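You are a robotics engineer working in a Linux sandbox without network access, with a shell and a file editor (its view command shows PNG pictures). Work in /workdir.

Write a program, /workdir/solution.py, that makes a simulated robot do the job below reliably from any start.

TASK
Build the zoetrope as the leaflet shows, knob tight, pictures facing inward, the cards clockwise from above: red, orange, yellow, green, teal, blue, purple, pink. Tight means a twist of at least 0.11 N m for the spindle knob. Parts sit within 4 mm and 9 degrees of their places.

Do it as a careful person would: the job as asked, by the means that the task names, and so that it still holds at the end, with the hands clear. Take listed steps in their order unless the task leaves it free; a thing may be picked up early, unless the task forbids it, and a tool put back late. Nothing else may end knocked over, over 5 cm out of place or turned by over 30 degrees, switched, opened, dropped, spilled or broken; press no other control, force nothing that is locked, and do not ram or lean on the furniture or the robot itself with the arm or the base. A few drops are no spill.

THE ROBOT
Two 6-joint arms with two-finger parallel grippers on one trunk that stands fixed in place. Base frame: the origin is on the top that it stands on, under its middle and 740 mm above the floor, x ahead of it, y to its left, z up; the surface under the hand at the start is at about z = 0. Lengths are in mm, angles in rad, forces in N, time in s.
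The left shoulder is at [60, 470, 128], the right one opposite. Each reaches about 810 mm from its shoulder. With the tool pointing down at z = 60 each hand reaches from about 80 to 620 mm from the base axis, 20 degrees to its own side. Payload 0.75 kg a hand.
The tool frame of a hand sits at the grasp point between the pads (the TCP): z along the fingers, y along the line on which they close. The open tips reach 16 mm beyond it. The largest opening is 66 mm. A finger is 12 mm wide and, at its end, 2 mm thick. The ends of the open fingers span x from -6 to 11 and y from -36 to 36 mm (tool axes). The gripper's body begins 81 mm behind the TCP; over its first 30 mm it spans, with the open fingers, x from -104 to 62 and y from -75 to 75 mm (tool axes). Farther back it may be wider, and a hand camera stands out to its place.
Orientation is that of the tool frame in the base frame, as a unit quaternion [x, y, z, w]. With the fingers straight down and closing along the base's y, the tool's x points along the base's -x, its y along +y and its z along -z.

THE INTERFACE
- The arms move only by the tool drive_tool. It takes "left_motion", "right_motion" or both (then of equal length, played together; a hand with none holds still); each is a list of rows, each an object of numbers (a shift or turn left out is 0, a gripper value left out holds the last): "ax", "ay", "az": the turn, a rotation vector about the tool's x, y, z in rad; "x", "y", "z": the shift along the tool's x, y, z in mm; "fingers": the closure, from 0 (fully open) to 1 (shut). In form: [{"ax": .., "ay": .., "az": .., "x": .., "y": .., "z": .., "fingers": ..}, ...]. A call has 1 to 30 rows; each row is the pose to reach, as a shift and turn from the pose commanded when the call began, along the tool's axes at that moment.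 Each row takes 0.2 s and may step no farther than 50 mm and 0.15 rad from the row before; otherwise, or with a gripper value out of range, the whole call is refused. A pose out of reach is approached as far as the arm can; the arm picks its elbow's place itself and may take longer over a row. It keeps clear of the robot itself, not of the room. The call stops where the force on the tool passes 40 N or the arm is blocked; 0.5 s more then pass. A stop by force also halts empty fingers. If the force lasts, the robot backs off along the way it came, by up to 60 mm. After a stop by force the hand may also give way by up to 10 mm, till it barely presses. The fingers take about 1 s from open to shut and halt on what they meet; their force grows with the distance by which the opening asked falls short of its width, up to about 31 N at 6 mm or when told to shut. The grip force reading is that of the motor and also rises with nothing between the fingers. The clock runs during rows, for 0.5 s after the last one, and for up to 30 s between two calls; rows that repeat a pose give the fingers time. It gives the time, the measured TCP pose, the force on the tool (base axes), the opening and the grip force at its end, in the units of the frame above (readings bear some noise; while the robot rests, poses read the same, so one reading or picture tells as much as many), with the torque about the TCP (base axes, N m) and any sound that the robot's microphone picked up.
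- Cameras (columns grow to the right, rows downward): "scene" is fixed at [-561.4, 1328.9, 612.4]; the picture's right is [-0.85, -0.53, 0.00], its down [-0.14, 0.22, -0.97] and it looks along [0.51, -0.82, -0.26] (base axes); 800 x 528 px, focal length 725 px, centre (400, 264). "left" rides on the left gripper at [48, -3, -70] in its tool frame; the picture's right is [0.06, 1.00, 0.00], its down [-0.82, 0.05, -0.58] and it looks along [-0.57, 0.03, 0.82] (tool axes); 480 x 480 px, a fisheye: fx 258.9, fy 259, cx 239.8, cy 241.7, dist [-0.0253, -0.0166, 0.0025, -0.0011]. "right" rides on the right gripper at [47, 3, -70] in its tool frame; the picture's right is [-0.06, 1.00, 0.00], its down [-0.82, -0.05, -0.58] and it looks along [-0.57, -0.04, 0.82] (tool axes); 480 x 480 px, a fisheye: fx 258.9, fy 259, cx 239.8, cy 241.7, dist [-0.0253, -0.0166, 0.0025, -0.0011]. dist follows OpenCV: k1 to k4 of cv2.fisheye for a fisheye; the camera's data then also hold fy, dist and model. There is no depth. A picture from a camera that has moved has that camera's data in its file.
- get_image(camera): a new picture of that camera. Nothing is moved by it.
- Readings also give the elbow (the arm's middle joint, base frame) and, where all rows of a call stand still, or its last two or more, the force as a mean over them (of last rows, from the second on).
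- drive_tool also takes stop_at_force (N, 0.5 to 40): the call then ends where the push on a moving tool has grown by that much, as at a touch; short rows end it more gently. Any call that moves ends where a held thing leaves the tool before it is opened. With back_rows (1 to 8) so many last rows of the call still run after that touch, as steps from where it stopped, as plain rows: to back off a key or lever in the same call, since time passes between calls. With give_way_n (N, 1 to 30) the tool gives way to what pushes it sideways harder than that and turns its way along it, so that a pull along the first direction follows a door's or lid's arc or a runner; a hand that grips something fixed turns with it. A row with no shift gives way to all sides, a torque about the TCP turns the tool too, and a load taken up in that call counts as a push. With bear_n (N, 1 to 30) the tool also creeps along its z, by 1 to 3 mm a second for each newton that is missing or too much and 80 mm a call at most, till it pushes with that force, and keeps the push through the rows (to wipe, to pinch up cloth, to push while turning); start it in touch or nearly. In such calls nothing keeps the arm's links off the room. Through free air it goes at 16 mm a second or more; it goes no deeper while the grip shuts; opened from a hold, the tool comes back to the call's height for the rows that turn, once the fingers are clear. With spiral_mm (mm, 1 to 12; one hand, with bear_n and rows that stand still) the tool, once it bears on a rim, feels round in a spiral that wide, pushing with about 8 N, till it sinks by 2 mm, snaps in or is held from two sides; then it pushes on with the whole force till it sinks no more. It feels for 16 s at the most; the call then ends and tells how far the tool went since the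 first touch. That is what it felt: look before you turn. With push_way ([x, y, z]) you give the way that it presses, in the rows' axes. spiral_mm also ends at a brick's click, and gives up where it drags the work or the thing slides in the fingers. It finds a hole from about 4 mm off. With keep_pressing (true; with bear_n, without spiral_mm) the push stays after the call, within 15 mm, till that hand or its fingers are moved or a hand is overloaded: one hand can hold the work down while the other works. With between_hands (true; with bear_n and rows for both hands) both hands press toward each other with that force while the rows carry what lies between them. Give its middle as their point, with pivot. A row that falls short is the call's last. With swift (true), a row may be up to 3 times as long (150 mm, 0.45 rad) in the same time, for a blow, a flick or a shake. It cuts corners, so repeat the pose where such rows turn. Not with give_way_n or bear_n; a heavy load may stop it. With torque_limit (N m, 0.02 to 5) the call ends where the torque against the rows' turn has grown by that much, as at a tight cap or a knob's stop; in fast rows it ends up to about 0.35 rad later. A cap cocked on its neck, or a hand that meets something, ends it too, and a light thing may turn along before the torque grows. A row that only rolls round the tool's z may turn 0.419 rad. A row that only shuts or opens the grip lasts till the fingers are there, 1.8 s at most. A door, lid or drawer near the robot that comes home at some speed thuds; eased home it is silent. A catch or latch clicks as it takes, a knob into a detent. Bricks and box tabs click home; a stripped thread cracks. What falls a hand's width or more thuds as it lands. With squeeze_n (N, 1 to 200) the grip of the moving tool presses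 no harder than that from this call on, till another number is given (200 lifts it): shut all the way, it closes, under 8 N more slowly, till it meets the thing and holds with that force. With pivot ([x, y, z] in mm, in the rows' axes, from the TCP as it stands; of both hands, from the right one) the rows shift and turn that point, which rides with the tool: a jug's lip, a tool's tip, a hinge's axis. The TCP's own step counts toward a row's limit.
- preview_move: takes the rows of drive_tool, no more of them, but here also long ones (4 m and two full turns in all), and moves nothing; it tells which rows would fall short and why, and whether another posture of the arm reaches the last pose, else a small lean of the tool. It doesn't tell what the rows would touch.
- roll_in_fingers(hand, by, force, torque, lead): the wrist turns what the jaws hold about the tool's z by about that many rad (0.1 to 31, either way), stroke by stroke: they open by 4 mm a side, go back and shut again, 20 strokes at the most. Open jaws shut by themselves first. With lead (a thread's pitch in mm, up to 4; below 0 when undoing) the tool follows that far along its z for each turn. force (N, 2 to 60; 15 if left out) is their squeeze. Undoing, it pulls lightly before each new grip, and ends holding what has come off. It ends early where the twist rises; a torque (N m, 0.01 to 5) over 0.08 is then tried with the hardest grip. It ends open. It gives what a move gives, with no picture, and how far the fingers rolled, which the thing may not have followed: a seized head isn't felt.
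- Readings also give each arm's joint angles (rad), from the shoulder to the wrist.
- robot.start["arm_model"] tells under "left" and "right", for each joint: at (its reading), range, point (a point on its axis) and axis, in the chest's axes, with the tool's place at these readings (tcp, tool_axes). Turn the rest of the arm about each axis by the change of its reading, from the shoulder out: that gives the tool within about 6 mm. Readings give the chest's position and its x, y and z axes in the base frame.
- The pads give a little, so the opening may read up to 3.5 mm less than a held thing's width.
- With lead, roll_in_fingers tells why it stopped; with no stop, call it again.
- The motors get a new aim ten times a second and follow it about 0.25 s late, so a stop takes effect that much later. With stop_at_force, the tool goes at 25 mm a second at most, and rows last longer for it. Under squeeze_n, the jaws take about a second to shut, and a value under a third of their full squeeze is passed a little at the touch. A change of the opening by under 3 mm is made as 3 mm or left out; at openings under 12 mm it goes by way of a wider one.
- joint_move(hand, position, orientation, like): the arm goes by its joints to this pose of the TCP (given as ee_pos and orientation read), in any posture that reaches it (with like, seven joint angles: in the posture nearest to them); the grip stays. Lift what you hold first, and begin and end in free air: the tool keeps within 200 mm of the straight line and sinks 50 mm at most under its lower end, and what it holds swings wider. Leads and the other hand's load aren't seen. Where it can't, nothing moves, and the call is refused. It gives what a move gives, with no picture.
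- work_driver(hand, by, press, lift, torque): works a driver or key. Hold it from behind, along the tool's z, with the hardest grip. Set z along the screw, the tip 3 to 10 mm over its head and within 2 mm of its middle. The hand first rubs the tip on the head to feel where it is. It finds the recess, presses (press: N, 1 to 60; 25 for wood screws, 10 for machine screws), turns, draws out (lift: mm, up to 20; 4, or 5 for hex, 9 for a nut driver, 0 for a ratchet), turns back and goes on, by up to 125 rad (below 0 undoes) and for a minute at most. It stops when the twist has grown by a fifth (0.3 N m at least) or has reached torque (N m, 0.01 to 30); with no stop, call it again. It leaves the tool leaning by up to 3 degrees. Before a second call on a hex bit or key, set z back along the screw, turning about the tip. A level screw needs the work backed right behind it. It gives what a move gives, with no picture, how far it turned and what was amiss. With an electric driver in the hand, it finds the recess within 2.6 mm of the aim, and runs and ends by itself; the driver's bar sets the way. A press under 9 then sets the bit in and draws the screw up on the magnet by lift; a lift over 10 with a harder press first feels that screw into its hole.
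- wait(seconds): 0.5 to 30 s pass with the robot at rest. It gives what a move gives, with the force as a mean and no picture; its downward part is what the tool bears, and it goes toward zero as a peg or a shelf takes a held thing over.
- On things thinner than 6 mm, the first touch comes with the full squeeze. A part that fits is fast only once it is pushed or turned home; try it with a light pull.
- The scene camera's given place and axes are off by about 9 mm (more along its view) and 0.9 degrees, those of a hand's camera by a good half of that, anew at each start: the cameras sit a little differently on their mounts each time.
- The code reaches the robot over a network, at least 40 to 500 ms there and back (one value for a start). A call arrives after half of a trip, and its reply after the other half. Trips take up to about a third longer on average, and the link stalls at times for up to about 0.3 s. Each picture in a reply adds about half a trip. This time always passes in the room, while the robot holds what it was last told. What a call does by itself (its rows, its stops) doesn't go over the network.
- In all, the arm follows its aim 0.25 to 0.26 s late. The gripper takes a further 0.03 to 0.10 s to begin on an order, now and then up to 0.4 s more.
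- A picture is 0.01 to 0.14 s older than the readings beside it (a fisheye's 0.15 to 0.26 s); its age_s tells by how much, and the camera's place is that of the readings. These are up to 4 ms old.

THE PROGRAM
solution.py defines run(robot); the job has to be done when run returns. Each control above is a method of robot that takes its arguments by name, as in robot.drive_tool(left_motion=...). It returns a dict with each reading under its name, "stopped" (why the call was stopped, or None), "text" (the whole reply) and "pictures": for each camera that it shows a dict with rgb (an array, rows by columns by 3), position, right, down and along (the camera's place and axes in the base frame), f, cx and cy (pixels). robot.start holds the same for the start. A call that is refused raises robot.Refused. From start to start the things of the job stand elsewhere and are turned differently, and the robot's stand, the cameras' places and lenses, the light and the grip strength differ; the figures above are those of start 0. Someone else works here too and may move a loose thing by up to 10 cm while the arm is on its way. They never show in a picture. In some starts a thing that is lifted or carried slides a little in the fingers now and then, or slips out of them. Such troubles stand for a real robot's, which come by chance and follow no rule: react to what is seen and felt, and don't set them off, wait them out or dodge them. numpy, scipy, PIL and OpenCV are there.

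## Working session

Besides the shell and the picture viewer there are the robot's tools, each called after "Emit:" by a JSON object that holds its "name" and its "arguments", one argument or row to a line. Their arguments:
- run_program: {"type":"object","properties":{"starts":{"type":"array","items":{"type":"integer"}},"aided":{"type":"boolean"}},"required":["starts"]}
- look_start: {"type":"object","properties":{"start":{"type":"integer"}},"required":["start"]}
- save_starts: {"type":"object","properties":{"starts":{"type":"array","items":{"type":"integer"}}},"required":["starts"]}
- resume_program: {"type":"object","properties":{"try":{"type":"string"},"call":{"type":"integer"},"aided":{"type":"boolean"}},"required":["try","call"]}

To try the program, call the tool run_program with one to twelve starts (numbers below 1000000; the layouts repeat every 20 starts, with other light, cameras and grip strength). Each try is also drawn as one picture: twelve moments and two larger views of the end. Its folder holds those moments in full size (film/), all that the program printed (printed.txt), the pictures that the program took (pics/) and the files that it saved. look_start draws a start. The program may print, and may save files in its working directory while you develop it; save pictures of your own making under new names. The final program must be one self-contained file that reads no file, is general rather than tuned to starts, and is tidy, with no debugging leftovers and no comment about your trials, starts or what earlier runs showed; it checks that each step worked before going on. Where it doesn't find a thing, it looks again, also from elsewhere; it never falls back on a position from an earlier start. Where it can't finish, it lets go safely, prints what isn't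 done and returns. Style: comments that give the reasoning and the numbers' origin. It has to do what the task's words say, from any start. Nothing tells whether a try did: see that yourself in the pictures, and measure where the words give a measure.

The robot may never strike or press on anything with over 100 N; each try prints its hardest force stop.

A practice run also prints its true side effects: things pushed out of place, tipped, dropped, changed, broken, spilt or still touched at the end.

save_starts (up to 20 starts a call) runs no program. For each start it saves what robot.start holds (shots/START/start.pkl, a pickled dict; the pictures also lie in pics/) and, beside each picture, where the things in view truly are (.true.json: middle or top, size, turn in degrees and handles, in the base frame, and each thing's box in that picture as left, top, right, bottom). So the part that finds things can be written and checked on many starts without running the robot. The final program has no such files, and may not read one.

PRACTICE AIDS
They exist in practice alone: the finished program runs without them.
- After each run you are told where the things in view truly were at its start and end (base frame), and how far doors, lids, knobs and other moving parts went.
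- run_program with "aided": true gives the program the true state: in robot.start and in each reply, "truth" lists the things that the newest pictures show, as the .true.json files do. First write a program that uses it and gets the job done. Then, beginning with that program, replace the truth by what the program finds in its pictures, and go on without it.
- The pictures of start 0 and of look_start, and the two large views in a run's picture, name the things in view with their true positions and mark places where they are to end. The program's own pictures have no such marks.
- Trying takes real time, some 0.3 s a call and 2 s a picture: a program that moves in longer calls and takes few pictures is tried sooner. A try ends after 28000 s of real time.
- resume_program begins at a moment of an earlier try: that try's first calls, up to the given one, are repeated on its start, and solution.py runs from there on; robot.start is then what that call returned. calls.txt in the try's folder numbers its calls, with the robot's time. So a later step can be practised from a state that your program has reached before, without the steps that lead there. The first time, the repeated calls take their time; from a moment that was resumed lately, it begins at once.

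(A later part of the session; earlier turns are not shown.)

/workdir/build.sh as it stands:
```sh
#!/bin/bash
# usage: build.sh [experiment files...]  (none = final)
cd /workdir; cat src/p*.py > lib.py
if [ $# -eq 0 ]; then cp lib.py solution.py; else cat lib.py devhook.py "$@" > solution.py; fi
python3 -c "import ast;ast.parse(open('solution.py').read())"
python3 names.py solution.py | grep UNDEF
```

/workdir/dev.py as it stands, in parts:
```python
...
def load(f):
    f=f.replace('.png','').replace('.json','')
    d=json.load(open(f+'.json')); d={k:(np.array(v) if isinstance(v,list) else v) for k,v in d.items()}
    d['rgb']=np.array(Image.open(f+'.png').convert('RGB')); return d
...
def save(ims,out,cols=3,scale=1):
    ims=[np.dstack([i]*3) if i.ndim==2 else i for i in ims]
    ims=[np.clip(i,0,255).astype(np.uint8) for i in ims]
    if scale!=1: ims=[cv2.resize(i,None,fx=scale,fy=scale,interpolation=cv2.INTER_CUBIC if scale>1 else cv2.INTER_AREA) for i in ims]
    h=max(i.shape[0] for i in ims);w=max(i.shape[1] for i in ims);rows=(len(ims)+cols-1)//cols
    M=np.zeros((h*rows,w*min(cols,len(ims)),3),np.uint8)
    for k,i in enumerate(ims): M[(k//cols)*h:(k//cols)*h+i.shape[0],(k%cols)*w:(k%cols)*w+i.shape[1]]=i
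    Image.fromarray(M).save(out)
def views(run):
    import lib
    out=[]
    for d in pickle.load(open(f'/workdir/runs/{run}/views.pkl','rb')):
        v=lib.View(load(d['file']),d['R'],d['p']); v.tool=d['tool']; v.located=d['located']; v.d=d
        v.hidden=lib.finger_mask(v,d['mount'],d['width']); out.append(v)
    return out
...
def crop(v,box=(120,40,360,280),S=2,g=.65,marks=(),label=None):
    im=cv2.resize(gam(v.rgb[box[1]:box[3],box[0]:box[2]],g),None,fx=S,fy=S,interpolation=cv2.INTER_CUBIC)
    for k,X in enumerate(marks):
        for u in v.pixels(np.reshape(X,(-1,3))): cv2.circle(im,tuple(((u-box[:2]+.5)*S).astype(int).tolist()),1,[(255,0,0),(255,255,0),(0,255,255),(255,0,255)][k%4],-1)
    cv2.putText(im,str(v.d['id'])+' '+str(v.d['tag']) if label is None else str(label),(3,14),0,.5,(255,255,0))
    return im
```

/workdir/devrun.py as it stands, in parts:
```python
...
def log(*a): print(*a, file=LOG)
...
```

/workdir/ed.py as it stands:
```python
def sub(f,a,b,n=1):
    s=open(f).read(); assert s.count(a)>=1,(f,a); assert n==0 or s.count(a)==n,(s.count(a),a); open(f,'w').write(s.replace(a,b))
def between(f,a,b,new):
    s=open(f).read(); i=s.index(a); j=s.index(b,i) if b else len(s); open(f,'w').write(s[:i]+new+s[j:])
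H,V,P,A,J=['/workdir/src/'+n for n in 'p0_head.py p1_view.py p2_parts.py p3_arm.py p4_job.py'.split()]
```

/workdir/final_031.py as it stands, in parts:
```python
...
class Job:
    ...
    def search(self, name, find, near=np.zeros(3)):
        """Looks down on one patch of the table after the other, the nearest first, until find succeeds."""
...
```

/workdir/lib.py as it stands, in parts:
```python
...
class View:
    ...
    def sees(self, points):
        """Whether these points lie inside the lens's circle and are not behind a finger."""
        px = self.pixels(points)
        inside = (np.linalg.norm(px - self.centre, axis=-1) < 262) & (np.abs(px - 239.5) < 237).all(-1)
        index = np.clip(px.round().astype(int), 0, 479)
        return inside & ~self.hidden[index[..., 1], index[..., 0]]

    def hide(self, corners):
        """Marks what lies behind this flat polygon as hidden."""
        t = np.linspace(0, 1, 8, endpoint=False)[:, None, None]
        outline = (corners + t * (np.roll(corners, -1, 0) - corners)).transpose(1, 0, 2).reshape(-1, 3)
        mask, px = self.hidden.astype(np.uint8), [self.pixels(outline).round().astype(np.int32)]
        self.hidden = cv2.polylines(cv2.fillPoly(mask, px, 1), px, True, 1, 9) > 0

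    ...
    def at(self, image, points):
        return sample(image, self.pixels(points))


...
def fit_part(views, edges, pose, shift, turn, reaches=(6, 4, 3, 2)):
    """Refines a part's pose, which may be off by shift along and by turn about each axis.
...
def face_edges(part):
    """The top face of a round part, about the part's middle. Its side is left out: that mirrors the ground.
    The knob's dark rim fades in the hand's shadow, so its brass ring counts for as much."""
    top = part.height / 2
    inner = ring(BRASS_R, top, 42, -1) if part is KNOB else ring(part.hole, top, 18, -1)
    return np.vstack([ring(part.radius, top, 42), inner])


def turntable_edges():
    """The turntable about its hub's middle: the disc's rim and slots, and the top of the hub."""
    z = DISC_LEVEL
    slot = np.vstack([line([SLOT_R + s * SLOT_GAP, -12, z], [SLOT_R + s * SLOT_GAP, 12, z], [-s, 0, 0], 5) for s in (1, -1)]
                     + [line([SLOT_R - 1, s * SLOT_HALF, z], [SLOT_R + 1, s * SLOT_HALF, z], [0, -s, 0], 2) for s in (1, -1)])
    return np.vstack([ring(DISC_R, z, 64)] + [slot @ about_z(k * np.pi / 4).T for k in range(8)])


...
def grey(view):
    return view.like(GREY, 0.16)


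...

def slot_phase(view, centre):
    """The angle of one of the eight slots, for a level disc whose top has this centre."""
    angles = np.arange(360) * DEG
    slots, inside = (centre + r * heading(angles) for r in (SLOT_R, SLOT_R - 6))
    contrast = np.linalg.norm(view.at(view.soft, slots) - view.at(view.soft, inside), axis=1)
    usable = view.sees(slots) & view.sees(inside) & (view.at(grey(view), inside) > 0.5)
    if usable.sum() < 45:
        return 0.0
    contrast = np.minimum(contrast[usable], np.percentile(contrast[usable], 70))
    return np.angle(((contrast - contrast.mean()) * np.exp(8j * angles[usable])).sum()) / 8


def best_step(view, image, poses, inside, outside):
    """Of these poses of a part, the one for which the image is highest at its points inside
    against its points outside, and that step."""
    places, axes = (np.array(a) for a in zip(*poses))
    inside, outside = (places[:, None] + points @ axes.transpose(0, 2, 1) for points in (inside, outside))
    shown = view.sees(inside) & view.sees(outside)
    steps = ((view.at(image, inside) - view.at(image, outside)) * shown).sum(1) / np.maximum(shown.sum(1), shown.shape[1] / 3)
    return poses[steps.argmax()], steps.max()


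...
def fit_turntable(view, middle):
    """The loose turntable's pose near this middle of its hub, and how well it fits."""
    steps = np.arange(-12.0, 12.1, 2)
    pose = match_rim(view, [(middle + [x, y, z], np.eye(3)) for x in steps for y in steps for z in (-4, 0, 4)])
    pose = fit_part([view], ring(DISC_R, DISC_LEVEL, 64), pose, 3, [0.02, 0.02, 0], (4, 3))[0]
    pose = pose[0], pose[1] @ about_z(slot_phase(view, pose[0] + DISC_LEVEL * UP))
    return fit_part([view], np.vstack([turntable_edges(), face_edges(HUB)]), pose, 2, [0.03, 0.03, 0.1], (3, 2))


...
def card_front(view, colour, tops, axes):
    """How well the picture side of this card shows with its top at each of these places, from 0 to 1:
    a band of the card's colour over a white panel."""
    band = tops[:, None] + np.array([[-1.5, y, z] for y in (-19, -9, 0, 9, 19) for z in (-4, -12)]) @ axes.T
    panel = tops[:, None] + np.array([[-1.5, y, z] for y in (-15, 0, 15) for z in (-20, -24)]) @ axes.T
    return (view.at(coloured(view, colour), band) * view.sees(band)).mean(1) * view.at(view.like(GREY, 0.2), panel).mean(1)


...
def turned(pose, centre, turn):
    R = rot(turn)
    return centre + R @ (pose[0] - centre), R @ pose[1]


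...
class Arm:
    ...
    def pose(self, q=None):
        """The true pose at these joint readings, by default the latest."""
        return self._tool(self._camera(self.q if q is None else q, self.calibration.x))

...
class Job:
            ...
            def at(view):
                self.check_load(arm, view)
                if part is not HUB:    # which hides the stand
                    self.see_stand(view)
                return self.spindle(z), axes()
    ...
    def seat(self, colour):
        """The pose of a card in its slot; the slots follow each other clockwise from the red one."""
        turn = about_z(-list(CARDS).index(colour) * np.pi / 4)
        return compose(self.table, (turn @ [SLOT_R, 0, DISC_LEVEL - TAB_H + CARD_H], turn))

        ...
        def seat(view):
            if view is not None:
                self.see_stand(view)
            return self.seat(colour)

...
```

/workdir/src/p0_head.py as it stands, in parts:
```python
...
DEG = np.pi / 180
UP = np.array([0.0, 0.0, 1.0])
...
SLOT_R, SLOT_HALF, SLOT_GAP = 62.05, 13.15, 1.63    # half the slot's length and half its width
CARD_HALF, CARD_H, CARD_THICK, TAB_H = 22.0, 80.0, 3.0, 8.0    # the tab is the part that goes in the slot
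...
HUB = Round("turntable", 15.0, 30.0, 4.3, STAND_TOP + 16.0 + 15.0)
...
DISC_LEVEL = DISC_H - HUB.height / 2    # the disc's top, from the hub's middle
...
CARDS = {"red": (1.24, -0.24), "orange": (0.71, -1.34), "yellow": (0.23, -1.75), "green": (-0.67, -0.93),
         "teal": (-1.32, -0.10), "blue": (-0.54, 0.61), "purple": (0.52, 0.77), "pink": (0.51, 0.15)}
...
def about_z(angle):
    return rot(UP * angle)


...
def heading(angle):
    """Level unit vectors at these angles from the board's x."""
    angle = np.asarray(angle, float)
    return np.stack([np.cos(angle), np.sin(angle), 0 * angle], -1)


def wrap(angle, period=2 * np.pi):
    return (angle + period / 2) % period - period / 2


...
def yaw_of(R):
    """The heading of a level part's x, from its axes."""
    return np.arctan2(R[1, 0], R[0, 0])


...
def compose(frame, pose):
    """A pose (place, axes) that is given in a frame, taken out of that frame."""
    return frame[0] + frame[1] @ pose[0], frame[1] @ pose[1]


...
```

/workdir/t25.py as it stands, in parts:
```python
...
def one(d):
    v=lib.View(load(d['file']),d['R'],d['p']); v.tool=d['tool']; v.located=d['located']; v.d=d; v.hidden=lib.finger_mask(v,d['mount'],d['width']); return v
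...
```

View /workdir/v/a.png

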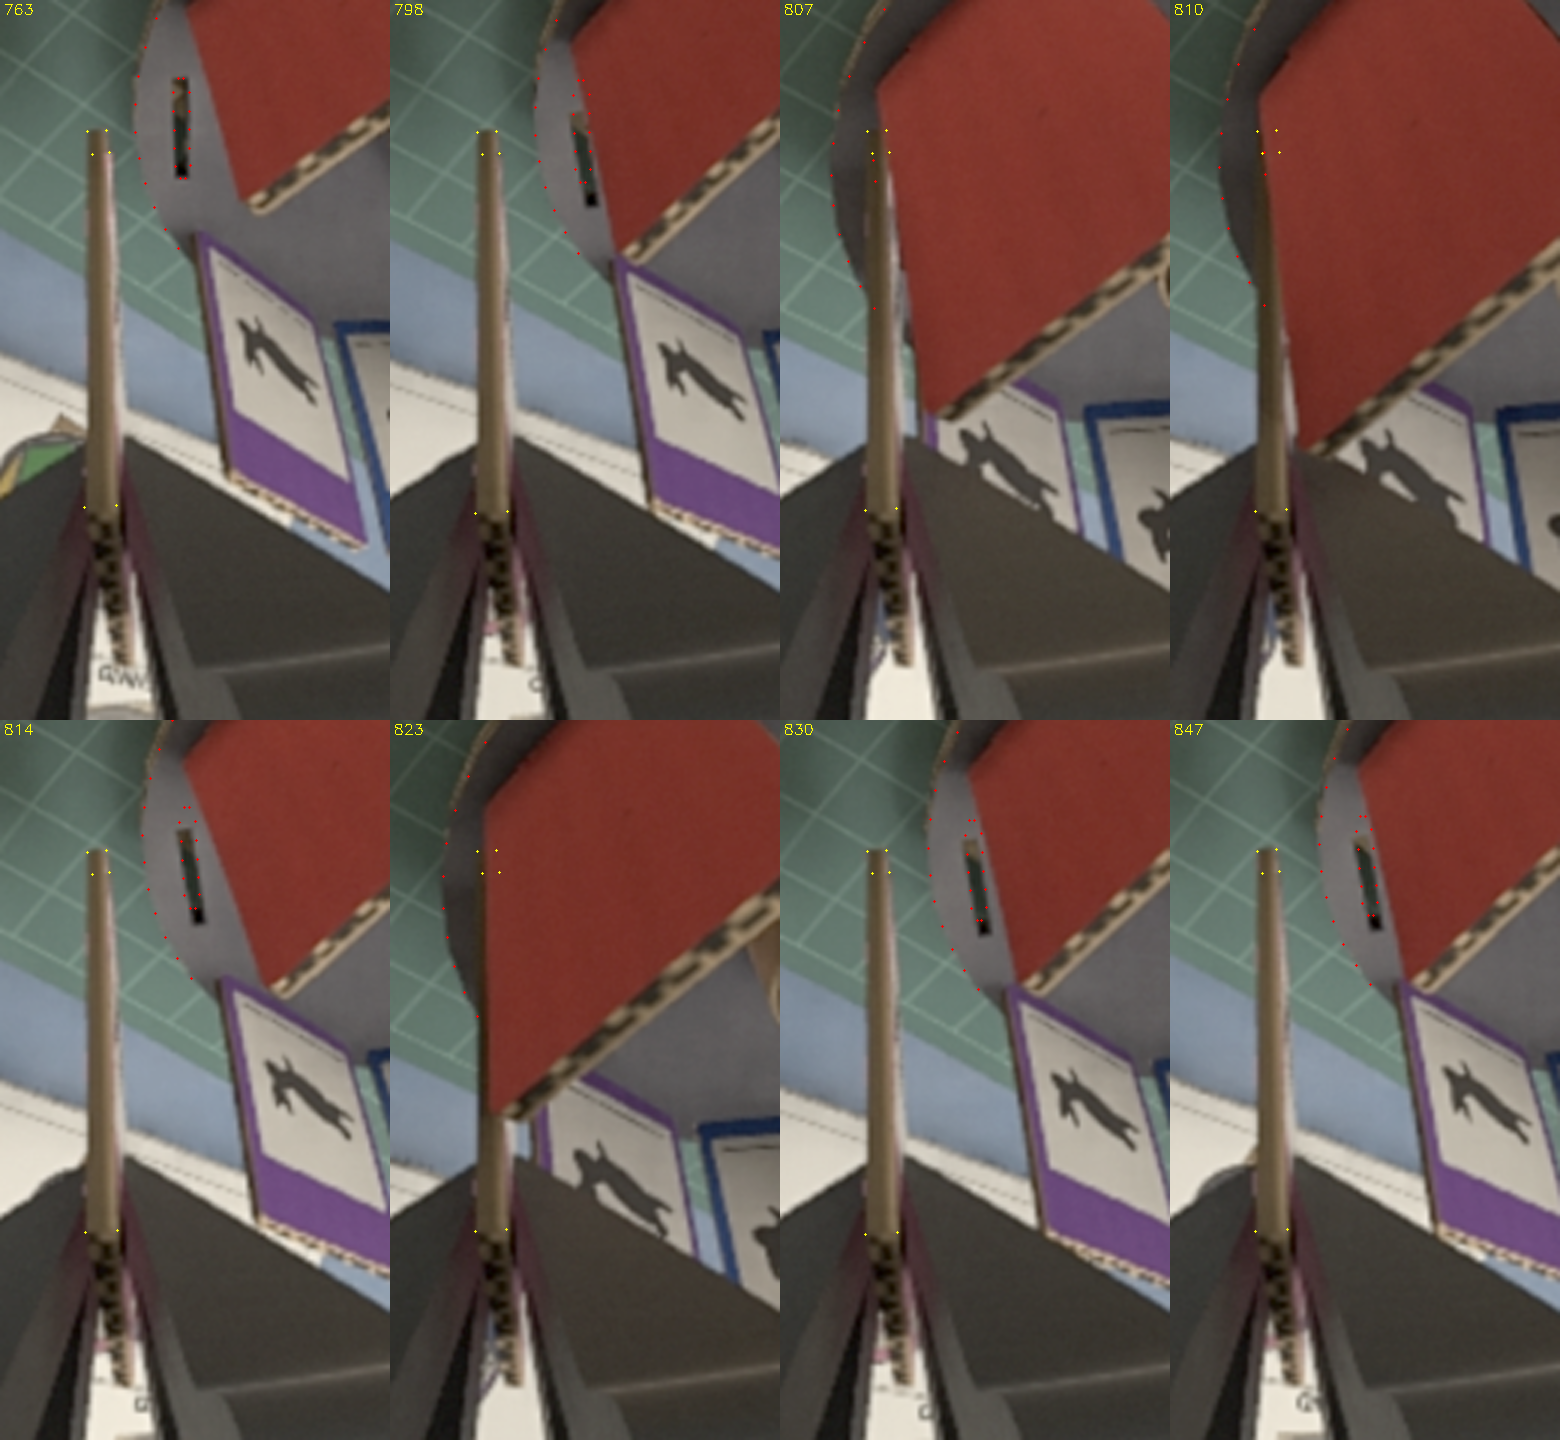

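```bash
cd /workdir
cat > t46.py <<'E'
import sys,re,numpy as np
for d in sys.argv[1:]:
    L=open(d+'/log.txt').read().split('\n'); col=None; ys=None
    for l in L:
        if l.startswith('add_card'): col=l.split()[1]
        if re.match(r'^  insert_card \w+ +8',l): ys=[]; T=[]
        m=re.search(r'see_stand v\d+ -> None \[.*?\] \[(.*?)\] .* y(-?\d+)',l)
        if m and ys is not None: ys.append(float(m.group(1).split()[2])); T.append(int(m.group(2)))
        if ys is not None and (l.startswith('  see_ring') or 'TROUBLE' in l):
            e=[(y-t+22.5)%45-22.5 for y,t in zip(ys,T)]
            if 'TROUBLE' in l or np.ptp(ys)>1: print(d,col,'MISS' if 'TROUBLE' in l else 'ok',np.round(e,1),'truth',T[0],T[-1])
            ys=None
E
python3 t46.py runs/030_* runs/029_* runs/028_*; cat t25.py | head -20
```

```text
runs/030_start11 red ok [0.3 0.3 0.3 0.3 0.3 1. ] truth -2 -1
runs/030_start11 yellow ok [0.1 0.1 0.1 0.1 0. ] truth 0 -1
runs/030_start11 pink MISS [-0.6 -0.4 -0.3 -4.2] truth -135 -131
runs/030_start12 green ok [0.2 0.2 0.2 0.2 0.1 0.7] truth -45 -46
runs/030_start12 pink MISS [-0.2 -0.2 -0.1 -0.1 -0.1  0.1  0.  -3. ] truth 45 48
runs/030_start16 green ok [-0.1  0.  -0.1 -0.1 -0.1  1.3] truth 135 134
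runs/030_start16 blue ok [-0.2 -0.2 -0.2 -0.2 -0.2 -0.3] truth 135 134
runs/030_start17 red MISS [ 0.1  0.   0.   0.   0.  -0.1 -0.1 -0.1  0.  -0.1  2.1] truth 179 175
runs/030_start17 green ok [0.  0.1 0.  0.8] truth -45 -45
runs/030_start17 teal ok [0.  0.  0.1 0. ] truth -90 -91
runs/030_start17 blue ok [-0.1  0.   0.1  0.   0. ] truth -45 -46
runs/030_start17 purple ok [ 0.  -0.1  0.2  0.3  1.7] truth 90 90
runs/030_start9 yellow ok [-0.4 -0.3 -0.4 -0.3  0.4] truth -45 -47
runs/030_start9 green MISS [-0.5 -0.6 -0.6 -0.6 -0.6 -0.6  0.6] truth 88 85
runs/030_start9 green ok [-0.2 -0.3 -0.3 -0.3 -0.3 -0.2 -0.2 -0.3 -0.1] truth 86 87
runs/030_start9 blue ok [ 0.   0.   0.2  0.2  0.2  0.2  0.3 -0.5] truth 90 90
runs/029_start12 red MISS [ 0.1  0.1  0.2  0.2  0.1  0.1  0.2  0.1  0.1 -0.3] truth 174 173
runs/029_start12 orange ok [0.2 0.3 0.3 0.2 0.3 0. ] truth 135 134
runs/029_start12 yellow ok [ 0.  -0.1  0.  -0.4] truth 180 179
runs/029_start12 green MISS [0.3 0.3 0.2 0.2 0.3 0.3 0.3] truth -46 -48
runs/029_start12 green MISS [-0.2 -0.3 -0.3 -0.3 -0.3 -0.4 -0.3 -0.2] truth -47 -50
runs/029_start12 green MISS [0.5 0.5 0.5 0.5 0.5 0.4 0.4 0.3] truth -50 -52
runs/029_start12 green MISS [ 0.3  0.4  0.3  0.4  0.3 -0.3] truth -52 -54
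runs/029_start12 blue ok [-0.2 -0.1 -0.1 -0.2 -0.1  0.2] truth -45 -45
runs/029_start12 purple MISS [0.6 0.3 0.6 0.6 1.  0.4 0.8 0.6 0.4 0.4 1.3] truth 89 88
runs/029_start12 purple MISS [0.4 0.2 0.5 0.2 0.5 0.3 0.3 0.4 0.3 0.5 0.4 0.8 0.2] truth 88 86
runs/029_start12 pink MISS [-0.5 -0.4 -0.5 -2.5] truth 45 47
runs/029_start14 yellow ok [-0.4 -0.3 -0.4  0.4] truth 135 133
runs/029_start14 green ok [-0.5 -0.5 -0.6 -0.6  0.1] truth -91 -93
runs/029_start14 blue ok [-0.4 -0.3 -0.4  0. ] truth -90 -90
runs/029_start18 green ok [ 0.  -0.1  0.   0.   0.   0.   0.  -0.1  0.  -0.1  0.8] truth 180 -180
runs/029_start18 purple ok [0.7 0.6 1.1 0.5] truth -46 -44
runs/029_start9 red MISS [-0.4 -0.5 -0.5 -0.5 -0.5 -0.5  1.3] truth -44 -48
runs/029_start9 yellow ok [-0.1 -0.1 -0.1  0.  -0.1] truth -44 -45
runs/029_start9 green MISS [0.4 0.4 0.3 1.3] truth 89 85
runs/029_start9 green MISS [ 0.4  0.3  0.4  0.3 -0.1] truth 85 83
runs/029_start9 green MISS [-0.2 -0.3 -0.3 -0.3 -0.3  1.3] truth 83 79
runs/029_start9 green MISS [-0.2 -0.2 -0.3 -0.2 -0.2  0.1] truth 81 78
runs/029_start9 green MISS [0.1 0.1 0.1 0.1 0.  0.1 2.6] truth 78 74
runs/029_start9 green MISS [ 0.  -0.1 -0.1 -0.1 -0.1  1.9] truth 75 71
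runs/028_start12 red ok [-0.5 -0.5 -0.3 -0.3  0. ] truth 173 173
runs/028_start12 green ok [ 0.  -0.1  0.2  0.2  0.2  0.2  0.2  0.2  0.2  0.2  0.2  0.2  0.2  0.2] truth -45 -45
runs/028_start12 teal ok [0.1 0.1 0.1 0.1 0.1 0.1 0.  0.1 0.1 0. ] truth -90 -91
runs/028_start12 blue MISS [-0.4 -0.5 -0.3 -0.3 -0.2 -0.4 -0.4 -0.5 -0.3] truth -44 -42
runs/028_start12 blue MISS [-0.6 -0.6 -0.5 -0.4 -0.6] truth -41 -39
runs/028_start12 purple MISS [0.3 0.3 0.5 0.7 0.6 0.6 1.2 0.7 0.9 0.7 0.6 0.5 0.2 1.4 0.5] truth 90 91
runs/028_start12 purple MISS [-0.2 -0.1  0.1  0.9  1.3  0.9  1.2  3.1] truth 91 88
runs/028_start12 purple ok [2.7 0.7 0.2 0.5 0.3 0.4 0.1 0.6 0.4 0.4 0.4 0.5 0.8] truth 88 90
runs/028_start13 blue ok [0.  0.1 0.1 0.1 0.2] truth -90 -90
runs/028_start14 orange ok [-0.1 -0.1  0.  -0.1 -0.1] truth 90 89
runs/028_start19 purple ok [0.  0.1 0.6 0.6 1.  1.  0.7] truth 135 137
runs/028_start9 red MISS [-0.2 -0.2 -0.2  0.2] truth -46 -48
runs/028_start9 red ok [0.2 0.1 0.2 0.1 0.2 0.1] truth -48 -49
runs/028_start9 green MISS [0.  0.  0.1 0.  0.  0.1 0.1 0.  0.  0.  0.  0.2] truth 89 86
runs/028_start9 green ok [0.3 0.3 0.3 0.2 0.3 0.2] truth 86 84
runs/028_start9 blue ok [0.  0.1 0.3 0.2 0.1 0.3] truth 90 89
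from dev import *
from lib import *
import lib,sys,pickle
np.set_printoptions(precision=1,suppress=True,linewidth=200)
def one(d):
    v=lib.View(load(d['file']),d['R'],d['p']); v.tool=d['tool']; v.located=d['located']; v.d=d; v.hidden=lib.finger_mask(v,d['mount'],d['width']); return v
def cases(run):
    D=pickle.load(open(f'runs/{run}/views.pkl','rb')); L=open(f'runs/{run}/log.txt').read()
    o=np.r_[D[0]['truth']['zoetrope kit board']['centre'][:2],0]
    for b in L.split('CHECKPOINT '):
        c=b.split()[0] if b.strip() else ''
        if c not in CARDS or 'insert_card' not in b: continue
        g=int(re.findall(r'line_up -> v(\d+)',b[:b.index('insert_card')])[-1]); ins=b[b.index('insert_card'):]
        top=np.array(D[g]['truth'][c+' picture card']['centre'])-o+[0,0,40]
        h=within(D[g]['tool'],(top,np.eye(3))); up=unit(h[1][:,2]*[1,0,1]); n=np.array([0,np.sign(h[1][1,0]),0]); prior=(h[0]*[1,0,1],np.c_[n,np.cross(up,n),up])
        first=ins.split('lower')[0]; ids=[int(x) for x in re.findall(r'look \w+ -> v(\d+)',first)]
        cen=np.array([within(D[i]['tool'],(np.array(D[i]['truth'][c+' picture card']['centre'])-o,np.eye(3)))[0] for i in ids])
        yield c,D,ids,prior,cen
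if __name__=='__main__':
  ims=[]
```

```bash
cd /workdir && cat > t47.py <<'E'
from t25 import *
def slot_turn(view, table, slots):
    turns = np.arange(-22.5, 22.5, 0.5) * DEG
    out = heading(turns[:, None, None] - np.array(slots)[:, None] * np.pi / 4)
    along = np.array([-17, -15.5, -11.5, -9.5, -6, -2, 2, 6, 9.5, 11.5, 15.5, 17])[:, None]
    middle, inner, outer = (table[0] + ((SLOT_R + d) * out + along * np.cross(UP, out) + DISC_LEVEL * UP) @ table[1].T for d in (0, -3.5, 3.5))
    m, a, b = (np.log(view.at(view.soft, points) + 10) for points in (middle, inner, outer))
    ridge = np.minimum(np.linalg.norm(m - a, axis=-1), np.linalg.norm(m - b, axis=-1)) - np.linalg.norm(a - b, axis=-1) / 2
    g = grey(view)
    ridge = np.clip(ridge / SAT, 0, 1) * view.sees(middle) * np.minimum(view.at(g, inner), view.at(g, outer))
    score = (ridge * np.where(np.abs(along[:, 0]) < SLOT_HALF, 1 / 8, -1 / 4)).sum((1, 2))
    return turns[score.argmax()], score.max()
SAT=float(sys.argv[1]); rng=np.random.default_rng(0)
names=list(CARDS)
def items(run):
    D=pickle.load(open(f'runs/{run}/views.pkl','rb')); L=open(f'runs/{run}/log.txt').read().split('\n')
    o=np.r_[D[0]['truth']['zoetrope kit board']['centre'][:2],0]; kind=None; col=None
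    for l in L:
        if l.startswith('add_card'): col=l.split()[1]
        if re.match(r'^  see_ring',l): kind='ring'
        if re.match(r'^  insert_card \w+ +8',l): kind='offset'
        m=re.search(r'see_stand v(\d+) -> None \[(.*?), (.*?)\] \[(.*?)\] ([\d.]+) .* y(-?\d+)',l)
        if m and kind and col:
            d=D[int(m.group(1))]; yaw=float(m.group(4).split()[2]); ty=int(m.group(6)); yaw0=yaw-((yaw-ty+22.5)%45-22.5)
            c=np.array([float(m.group(2)),float(m.group(3)),56.]); T=d['truth']
            seated=[n for n in names if n+' picture card' in T and abs(T[n+' picture card']['centre'][2]-81)<2 and np.hypot(*(np.array(T[n+' picture card']['centre'])-o-c)[:2])<68]
            yield kind,col,d,c,yaw0,seated,o; kind=None
if __name__=='__main__':
  res=[]
  for run in sys.argv[2:]:
    for kind,col,d,c,yaw0,seated,o in items(run):
        if len(seated)==8: continue
        v=one(d); h0=v.hidden.copy()
        for e in (-15,-8,0,8,15):
            table=(c,about_z((yaw0+e)*DEG)); v.hidden=h0
            slots=[k for k,n in enumerate(names) if n not in seated]
            if kind=='offset': slots=[names.index(col)]
            t,s=slot_turn(v,table,slots); err=e+t/DEG
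            res.append((kind=='ring',len(seated),err,s))
            if abs(err)>1.6: print(run,kind,col,d['id'],e,'err %.1f score %.2f'%(err,s))
  res=np.array(res)
  for k in (0,1):
    for n in range(8):
        r=res[(res[:,0]==k)&(res[:,1]==n)]
        if len(r): print('ring' if k else 'offs',n,len(r),'err %.2f sd %.2f max %.1f'%(r[:,2].mean(),r[:,2].std(),abs(r[:,2]).max()),'score min %.2f med %.2f'%(r[:,3].min(),np.median(r[:,3])))
E
R="$(cd runs; ls -d 030_* 029_* 028_start1[2349] 026_start0 026_start6 026_start10)"; python3 t47.py 0.2 $R | tail -60
```

```text
028_start12 offset purple 216 -15 err -2.0 score 0.87
028_start12 offset purple 216 -8 err -2.0 score 0.87
028_start12 offset purple 216 0 err -2.0 score 0.87
028_start12 offset purple 216 8 err -2.0 score 0.87
028_start12 offset purple 216 15 err -2.0 score 0.87
029_start14 offset red 77 -15 err -2.0 score 0.94
029_start14 offset red 77 -8 err -2.0 score 0.94
029_start14 offset red 77 0 err -2.0 score 0.94
029_start14 offset red 77 8 err -2.0 score 0.94
029_start14 offset red 77 15 err -2.0 score 0.94
offs 0 100 err 0.03 sd 0.97 max 2.0 score min 0.87 med 0.97
offs 1 85 err 0.24 sd 0.77 max 1.5 score min 0.93 med 0.99
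offs 2 85 err 0.03 sd 0.74 max 1.0 score min 0.90 med 0.98
offs 3 140 err 0.05 sd 0.78 max 1.5 score min 0.88 med 0.99
offs 4 80 err -0.09 sd 0.87 max 1.5 score min 0.89 med 0.95
offs 5 90 err -0.08 sd 0.73 max 1.5 score min 0.80 med 0.91
offs 6 100 err -0.33 sd 0.78 max 2.0 score min 0.87 med 0.94
offs 7 95 err -0.29 sd 0.71 max 1.5 score min 0.84 med 0.91
ring 0 55 err -0.14 sd 0.53 max 1.0 score min 7.43 med 7.83
ring 1 255 err 0.22 sd 0.56 max 1.0 score min 5.96 med 6.75
ring 2 255 err 0.00 sd 0.51 max 1.5 score min 5.08 med 5.79
ring 3 255 err 0.12 sd 0.68 max 1.5 score min 4.64 med 4.89
ring 4 240 err -0.04 sd 0.63 max 1.5 score min 3.72 med 3.94
ring 5 240 err -0.10 sd 0.70 max 1.5 score min 2.74 med 2.95
ring 6 240 err -0.01 sd 0.80 max 1.5 score min 1.78 med 1.97
ring 7 240 err -0.15 sd 0.77 max 1.5 score min 0.89 med 0.99
```

```bash
cd /workdir && python3 - <<'E'
from ed import *
between(P,"def slot_phase(view, centre):","def best_step(",'''def find_slots(view, table):
    """The turntable's pose, turned by up to half a slot's pitch to where its empty slots show. A slot is
    a stripe that differs from the grey on both its sides, and ends. If none shows, the pose is kept."""
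    turns = np.arange(-22.5, 22.5, 0.5) * DEG
    out = heading(turns[:, None, None] + np.arange(8)[:, None] * np.pi / 4)
    along = np.array([2, 6, 10, 12.2, 14.2, 16])
    along = np.r_[-along, along]
    stripes = [table[0] + ((SLOT_R + d) * out + along[:, None] * np.cross(UP, out) + DISC_LEVEL * UP) @ table[1].T
               for d in (0, -3.5, 3.5)]
    middle, inner, outer = (np.log(view.at(view.soft, points) + 10) for points in stripes)
    apart = np.linalg.norm([middle - inner, middle - outer, inner - outer], axis=-1)
    stripe = np.clip((apart[:2].min(0) - apart[2] / 2) / 0.25, 0, 1) * view.sees(stripes[0]) \\
        * view.at(grey(view), np.array(stripes[1:])).min(0)
    score = (stripe @ np.where(np.abs(along) < SLOT_HALF, 1 / 8, -1 / 4)).sum(1)    # up to 1 for each slot
    return (table[0], table[1] @ about_z(turns[score.argmax()])) if score.max() > 0.45 else table


''')
sub(P,'''    pose = pose[0], pose[1] @ about_z(slot_phase(view, pose[0] + DISC_LEVEL * UP))
    return fit_part([view], np.vstack([turntable_edges(), face_edges(HUB)]), pose, 2, [0.03, 0.03, 0.1], (3, 2))
''','''    return fit_part([view], np.vstack([turntable_edges(), face_edges(HUB)]), find_slots(view, pose), 2, [0.03, 0.03, 0.1], (3, 2))
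''')
E
./build.sh devrun.py; cat > t48.py <<'E'
import sys; args=sys.argv[1:]; sys.argv=['',1]
from t47 import *
import types
J=types.SimpleNamespace(done=['knob'])
res=[]; leans=[]
def mask(v,table,seated):
    for n in seated:
        turn=about_z(-names.index(n)*np.pi/4); p,R=compose(table,(turn@[SLOT_R,0,DISC_LEVEL-TAB_H+CARD_H],turn))
        v.hide(p+np.array([[0,-1,0],[0,1,0],[0,1,-1],[0,-1,-1]])*[1,CARD_HALF,CARD_H-TAB_H]@R.T)
for run in args:
    for kind,col,d,c,yaw0,seated,o in items(run):
        v=one(d); h0=v.hidden.copy(); got=[]
        for e in (-15.2,-7.7,0,8.1,15.3):
            table=(c,about_z((yaw0+e)*DEG)); v.hidden=h0
            t1=find_slots(v,table); mask(v,t1,seated)
            t2,m=fit_part([v],turntable_edges(),t1,[1,1,.2],[.015,.015,.03],(4,3,2))
            got.append((wrap(yaw_of(t1[1])-yaw0*DEG)/DEG,wrap(yaw_of(t2[1])-yaw0*DEG)/DEG))
        got=np.array(got)
        if len(seated)==8: print('full',run,got[:,0]); continue
        res.append((kind=='ring',len(seated),got[:,0].mean(),got[:,1].mean(),np.ptp(got[:,1])))
        if abs(got[:,1]).max()>1.1: print(run,kind,col,d['id'],got.T)
res=np.array(res)
for k in (0,1):
    for n in range(8):
        r=res[(res[:,0]==k)&(res[:,1]==n)]
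        if len(r): print('ring' if k else 'offs',n,len(r),'coarse %.2f sd %.2f | fine %.2f sd %.2f max %.1f spread %.2f'%(r[:,2].mean(),r[:,2].std(),r[:,3].mean(),r[:,3].std(),abs(r[:,3]).max(),r[:,4].max()))
E
R="$(cd runs; ls -d 030_* 029_* 028_start1[2349] 026_start0 026_start6 026_start10)"; python3 t48.py $R | tail -50
```

```text
UNDEFINED slot_phase in mount
 [-36.2   6.9   6.1   6.2   6.9]]
029_start18 ring pink 178 [[-36.7   8.3   6.5   6.6   8.3]
 [-36.9   6.9   5.4   6.1   6.9]]
full 029_start18 [ 6.3  6.3  7.  12.1  6.3]
030_start11 ring pink 174 [[5.3 5.3 5.5 7.6 5.3]
 [4.9 4.9 4.9 8.5 4.9]]
full 030_start11 [6.8 6.8 7.5 7.6 6.8]
030_start12 ring purple 152 [[-1.2 -1.2 -1.   9.6 -1.2]
 [ 0.2  0.2  0.2  6.6  0.2]]
030_start12 ring purple 164 [[-6.7 -6.7 -6.5 -6.4 -6.7]
 [-6.3 -6.3 -5.9 -6.1 -6.3]]
030_start12 ring pink 165 [[-6.2 -6.2 -6.5  6.1 -6.2]
 [-4.2 -4.2 -4.1  5.6 -4.2]]
full 030_start12 [-6.7 -6.7 -6.5 -6.4 -6.7]
030_start15 ring pink 176 [[5.8 5.8 5.5 5.6 5.8]
 [5.4 5.4 5.1 5.2 5.4]]
030_start15 ring pink 180 [[-6.2 -6.2 -6.5 -6.4 -6.2]
 [-7.  -7.  -7.1 -7.  -7. ]]
full 030_start15 [-5.7 -5.7 -5.5 -5.4 -5.7]
030_start16 ring pink 183 [[5.8 5.8 5.5 5.6 5.8]
 [5.8 5.8 5.5 5.6 5.8]]
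full 030_start16 [-15.2  -7.7   0.    8.1  15.3]
030_start17 ring purple 169 [[-6.2 -6.2 -5.5 -6.4 -6.2]
 [-5.3 -5.3 -5.  -5.3 -5.3]]
030_start17 ring pink 170 [[-36.2   8.8   9.    9.1   8.8]
 [-35.8   8.5   8.8   9.    8.5]]
full 030_start17 [-6.2 -6.2  7.  -5.4 -6.2]
030_start9 ring purple 181 [[6.8 6.8 6.5 6.6 6.8]
 [7.9 7.9 7.9 8.6 7.9]]
030_start9 ring pink 182 [[5.8 5.8 5.5 5.6 5.8]
 [5.2 5.2 4.9 5.  5.2]]
030_start9 ring pink 187 [[-8.2 -8.2 -8.5 -8.4 36.8]
 [-7.7 -7.7 -8.4 -8.1 37.4]]
full 030_start9 [5.8 5.8 6.  6.1 5.8]
offs 0 20 coarse 0.01 sd 0.28 | fine -0.00 sd 0.31 max 0.5 spread 0.02
offs 1 17 coarse 0.09 sd 0.21 | fine 0.13 sd 0.20 max 0.4 spread 0.01
offs 2 17 coarse -0.31 sd 0.25 | fine -0.24 sd 0.22 max 0.4 spread 0.01
offs 3 28 coarse -0.01 sd 0.30 | fine 0.15 sd 0.30 max 0.6 spread 0.04
offs 4 16 coarse 0.07 sd 0.22 | fine 0.10 sd 0.21 max 0.4 spread 0.02
offs 5 18 coarse -0.16 sd 0.25 | fine -0.22 sd 0.25 max 0.6 spread 0.03
offs 6 20 coarse -0.03 sd 0.35 | fine 0.19 sd 0.32 max 0.8 spread 0.12
offs 7 19 coarse -0.36 sd 0.45 | fine -0.28 sd 0.36 max 0.9 spread 0.12
ring 0 11 coarse 0.06 sd 0.33 | fine 0.04 sd 0.36 max 0.6 spread 0.01
ring 1 51 coarse 0.10 sd 0.26 | fine 0.11 sd 0.25 max 0.5 spread 0.02
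ring 2 51 coarse -0.07 sd 0.26 | fine -0.09 sd 0.28 max 0.5 spread 0.02
ring 3 51 coarse 0.00 sd 0.34 | fine 0.04 sd 0.33 max 0.6 spread 0.03
ring 4 48 coarse 0.11 sd 0.32 | fine 0.15 sd 0.27 max 0.5 spread 0.03
ring 5 48 coarse -0.19 sd 0.30 | fine -0.09 sd 0.26 max 0.5 spread 0.05
ring 6 48 coarse -0.05 sd 0.93 | fine 0.06 sd 0.92 max 4.5 spread 45.47
ring 7 48 coarse 0.03 sd 3.75 | fine 0.13 sd 3.53 max 8.0 spread 45.81
```

```bash
cd /workdir && python3 - <<'E'
from ed import *
sub(P,'''def find_slots(view, table):
    """The turntable's pose, turned by up to half a slot's pitch to where its empty slots show. A slot is
    a stripe that differs from the grey on both its sides, and ends. If none shows, the pose is kept."""
''','''def find_slots(view, table, filled=0):
    """The turntable's pose, turned by up to half a slot's pitch to where its empty slots show; the first few
    clockwise may be filled. A slot is a stripe that differs from the grey on both its sides, and that ends.
    If none shows, the pose is kept."""
''')
sub(P,"out = heading(turns[:, None, None] + np.arange(8)[:, None] * np.pi / 4)","out = heading(turns[:, None, None] - np.arange(filled, 8)[:, None] * np.pi / 4)")
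sub(P,'''    middle, inner, outer = (np.log(view.at(view.soft, points) + 10) for points in stripes)''','''    middle, inner, outer = (np.log(view.at(view.soft, points) + 10) for points in stripes)''')
E
./build.sh devrun.py; sed -i 's/t1=find_slots(v,table)/t1=find_slots(v,table,len(seated)) if len(seated)<8 else table/' t48.py
R="$(cd runs; ls -d 030_* 029_* 028_start1[2349] 026_start0 026_start6 026_start10)"; python3 t48.py $R | grep -v ^full | tail -30
cat > t49.py <<'E'
import sys; args=sys.argv[1:]; sys.argv=['',1]
from t47 import *
res=[]
for run in args:
    for kind,col,d,c,yaw0,seated,o in items(run):
        if kind!='ring' or not seated: continue
        v=one(d); table=(c,about_z(yaw0*DEG))
        for n in seated:
            T=d['truth'][n+' picture card']; r=np.hypot(*(np.array(T['centre'])-o-c)[:2]); true=T['tilt']*np.sign(r-62.05)
            turn=about_z(-names.index(n)*np.pi/4); seat=compose(table,(turn@[SLOT_R,0,DISC_LEVEL-TAB_H+CARD_H],turn))
            mouth = seat[0] - seat[1][:, 2] * (CARD_H - TAB_H); A=np.arange(-8,8.1,.5)
            poses = [turned(seat, mouth, seat[1][:, 1] * lean * DEG) for lean in A]
            s=np.array([card_front(v, n, top[None], axes)[0] for top, axes in poses])
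            w=np.maximum(s-.7*s.max(),0)
            res.append((true,A[s.argmax()],(w@A)/w.sum(),s.max(),r-62.05,names.index(n)))
res=np.array(res); pickle.dump(res,open('t49.pkl','wb'))
for t in np.unique(res[:,0]):
    r=res[res[:,0]==t]; print(t,len(r),'argmax %.1f sd %.1f  centroid %.1f sd %.2f [%.1f %.1f] score min %.2f  dr %.1f'%(r[:,1].mean(),r[:,1].std(),r[:,2].mean(),r[:,2].std(),r[:,2].min(),r[:,2].max(),r[:,3].min(),r[:,4].mean()))
E
python3 t49.py $R
```

```text
UNDEFINED slot_phase in mount
offs 0 20 coarse 0.01 sd 0.28 | fine -0.00 sd 0.31 max 0.5 spread 0.02
offs 1 17 coarse 0.09 sd 0.22 | fine 0.13 sd 0.20 max 0.4 spread 0.01
offs 2 17 coarse -0.30 sd 0.25 | fine -0.24 sd 0.22 max 0.4 spread 0.01
offs 3 28 coarse 0.01 sd 0.31 | fine 0.15 sd 0.30 max 0.6 spread 0.04
offs 4 16 coarse 0.09 sd 0.22 | fine 0.10 sd 0.21 max 0.4 spread 0.02
offs 5 18 coarse -0.17 sd 0.26 | fine -0.22 sd 0.25 max 0.6 spread 0.03
offs 6 20 coarse 0.05 sd 0.36 | fine 0.19 sd 0.33 max 0.8 spread 0.07
offs 7 19 coarse -0.19 sd 0.31 | fine -0.28 sd 0.37 max 0.9 spread 0.14
ring 0 11 coarse 0.06 sd 0.33 | fine 0.04 sd 0.36 max 0.6 spread 0.01
ring 1 51 coarse 0.11 sd 0.26 | fine 0.11 sd 0.25 max 0.5 spread 0.02
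ring 2 51 coarse -0.06 sd 0.26 | fine -0.09 sd 0.28 max 0.5 spread 0.02
ring 3 51 coarse 0.02 sd 0.32 | fine 0.04 sd 0.33 max 0.6 spread 0.03
ring 4 48 coarse 0.10 sd 0.32 | fine 0.15 sd 0.27 max 0.5 spread 0.03
ring 5 48 coarse -0.19 sd 0.29 | fine -0.09 sd 0.26 max 0.5 spread 0.05
ring 6 48 coarse -0.09 sd 0.29 | fine 0.02 sd 0.26 max 0.5 spread 0.07
ring 7 48 coarse -0.01 sd 0.44 | fine 0.07 sd 0.33 max 0.7 spread 0.18
-5.0 66 argmax -5.8 sd 1.1  centroid -5.6 sd 0.98 [-7.7 -0.8] score min 0.01  dr -3.2
-4.0 22 argmax -4.6 sd 0.7  centroid -4.7 sd 0.52 [-5.8 -3.8] score min 0.05  dr -2.5
-3.0 15 argmax -3.4 sd 0.8  centroid -3.4 sd 0.40 [-4.1 -2.7] score min 0.36  dr -2.2
-2.0 2 argmax -2.5 sd 0.0  centroid -2.8 sd 0.08 [-2.9 -2.7] score min 0.75  dr -1.3
-1.0 3 argmax -0.7 sd 1.7  centroid -0.4 sd 1.41 [-2.4 0.7] score min 0.49  dr -0.6
-0.0 1361 argmax -0.4 sd 1.4  centroid nan sd nan [nan nan] score min 0.00  dr -0.1
1.0 4 argmax 0.0 sd 0.6  centroid 0.1 sd 0.33 [-0.4 0.4] score min 0.19  dr 0.1
3.0 1 argmax 3.0 sd 0.0  centroid 2.9 sd 0.00 [2.9 2.9] score min 0.90  dr 1.8
4.0 2 argmax 4.5 sd 0.0  centroid 4.4 sd 0.17 [4.3 4.6] score min 0.60  dr 2.6
5.0 14 argmax 3.4 sd 4.6  centroid 3.5 sd 4.16 [-7.5 5.4] score min 0.00  dr 3.1/workdir/t49.py:15: RuntimeWarning: invalid value encountered in scalar divide
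  res.append((true,A[s.argmax()],(w@A)/w.sum(),s.max(),r-62.05,names.index(n)))
```

```bash
cd /workdir && cat > t49.py <<'E'
import sys; args=sys.argv[1:]; sys.argv=['',1]
from t47 import *
res=[]; ims=[]
for run in args:
    for kind,col,d,c,yaw0,seated,o in items(run):
        if kind!='ring' or not seated: continue
        v=one(d); table=(c,about_z(yaw0*DEG))
        for n in seated:
            T=d['truth'][n+' picture card']; r=np.hypot(*(np.array(T['centre'])-o-c)[:2]); true=T['tilt']*np.sign(r-62.05)
            turn=about_z(-names.index(n)*np.pi/4); seat=compose(table,(turn@[SLOT_R,0,DISC_LEVEL-TAB_H+CARD_H],turn))
            mouth = seat[0] - seat[1][:, 2] * (CARD_H - TAB_H); A=np.arange(-8,8.1,.5)
            poses = [turned(seat, mouth, seat[1][:, 1] * lean * DEG) for lean in A]
            s=np.array([card_front(v, n, top[None], axes)[0] for top, axes in poses])
            w=np.maximum(s-.7*s.max(),0)+1e-12; est=(w@A)/w.sum()
            res.append((true,est,s.max(),yaw_of(seat[1])/DEG,names.index(n),v.sees(seat[0]+np.array([[0,y,-8] for y in (-19,-9,0,9,19)])@seat[1].T).mean()))
            if (s.max()<.2 or abs(est-true)>2): 
                print(run,d['id'],n,'true',true,'est %.1f score %.2f at %.0f seen %.1f'%(est,s.max(),res[-1][3],res[-1][5]))
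                if len(ims)<8 and (not ims or last!=(run,n)): ims.append(crop(v,(90,20,390,320),1.3,marks=[seat[0]],label='%s %s'%(d['id'],n))); last=(run,n)
res=np.array(res); pickle.dump(res,open('t49.pkl','wb')); save(ims,'v/a.png',4)
for a in range(-180,180,45):
    r=res[np.abs(wrap(res[:,3]-a,360))<22.5]; e=r[:,1]-r[:,0]; print(a,len(r),'err med %.1f p5 %.1f p95 %.1f score p5 %.2f med %.2f seen %.2f'%(np.median(e),*np.percentile(e,[5,95]),*np.percentile(r[:,2],[5,50]),r[:,5].mean()))
E
R="$(cd runs; ls -d 030_* 029_* 028_start1[2349] 026_start0 026_start6 026_start10)"; python3 t49.py $R > v/o.txt; wc -l v/o.txt; head -30 v/o.txt; tail -8 v/o.txt
```

```text
115 v/o.txt
026_start0 105 red true -0.0 est 0.0 score 0.00 at 44 seen 0.0
026_start0 123 orange true -0.0 est 0.0 score 0.00 at 135 seen 0.0
026_start0 139 orange true 0.0 est 0.0 score 0.00 at 90 seen 0.0
026_start0 154 green true -0.0 est 0.0 score 0.00 at 44 seen 0.0
026_start0 168 teal true -0.0 est 0.0 score 0.00 at 135 seen 0.0
026_start10 121 red true -0.0 est 0.0 score 0.00 at 44 seen 0.0
026_start10 137 orange true 0.0 est -7.9 score 0.00 at 134 seen 0.0
026_start10 153 orange true -0.0 est 0.0 score 0.00 at 91 seen 0.0
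026_start10 169 green true -0.0 est -8.0 score 0.00 at 43 seen 0.0
026_start10 184 teal true 0.0 est -8.0 score 0.00 at 134 seen 0.0
026_start6 126 red true -0.0 est -0.3 score 0.10 at 45 seen 0.0
026_start6 146 orange true 0.0 est -0.2 score 0.10 at 133 seen 0.0
026_start6 163 orange true 0.0 est -2.0 score 0.00 at 90 seen 0.0
026_start6 178 red true 0.0 est -0.2 score 0.13 at -179 seen 1.0
026_start6 178 orange true 0.0 est -0.1 score 0.16 at 136 seen 1.0
026_start6 178 green true 0.0 est -2.5 score 0.01 at 46 seen 0.0
026_start6 194 orange true 0.0 est -0.2 score 0.09 at -88 seen 1.0
026_start6 194 yellow true -0.0 est -0.2 score 0.17 at -133 seen 1.0
026_start6 194 teal true 0.0 est -0.0 score 0.19 at 137 seen 0.2
028_start12 109 red true -0.0 est 1.2 score 0.09 at 47 seen 0.0
028_start12 134 orange true -0.0 est -7.6 score 0.00 at 135 seen 0.0
028_start12 154 orange true 0.0 est -2.0 score 0.04 at 89 seen 0.0
028_start12 187 green true -0.0 est -0.1 score 0.17 at 50 seen 0.2
028_start12 238 teal true 0.0 est -6.9 score 0.00 at 135 seen 0.0
028_start13 111 red true 0.0 est 0.1 score 0.19 at 46 seen 0.2
028_start13 126 orange true 0.0 est 1.9 score 0.09 at 134 seen 0.0
028_start13 140 orange true 0.0 est 1.9 score 0.09 at 90 seen 0.2
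028_start13 155 red true -0.0 est -1.2 score 0.08 at -180 seen 1.0
028_start13 155 orange true 0.0 est -1.8 score 0.04 at 135 seen 1.0
028_start13 155 green true 0.0 est -0.3 score 0.19 at 45 seen 0.2
-180 177 err med -0.5 p5 -1.1 p95 0.1 score p5 0.35 med 0.77 seen 1.00
-135 80 err med -0.2 p5 -0.8 p95 0.2 score p5 0.19 med 0.77 seen 0.99
-90 80 err med -0.1 p5 -0.6 p95 0.3 score p5 0.09 med 0.80 seen 0.96
-45 196 err med -0.1 p5 -0.6 p95 0.2 score p5 0.38 med 0.79 seen 0.83
0 230 err med -0.1 p5 -0.8 p95 0.2 score p5 0.47 med 0.66 seen 0.74
45 277 err med -0.2 p5 -1.2 p95 0.1 score p5 0.00 med 0.81 seen 0.81
90 225 err med -0.3 p5 -1.1 p95 0.2 score p5 0.09 med 0.75 seen 0.93
135 225 err med -0.6 p5 -6.8 p95 0.0 score p5 0.00 med 0.72 seen 0.86
```

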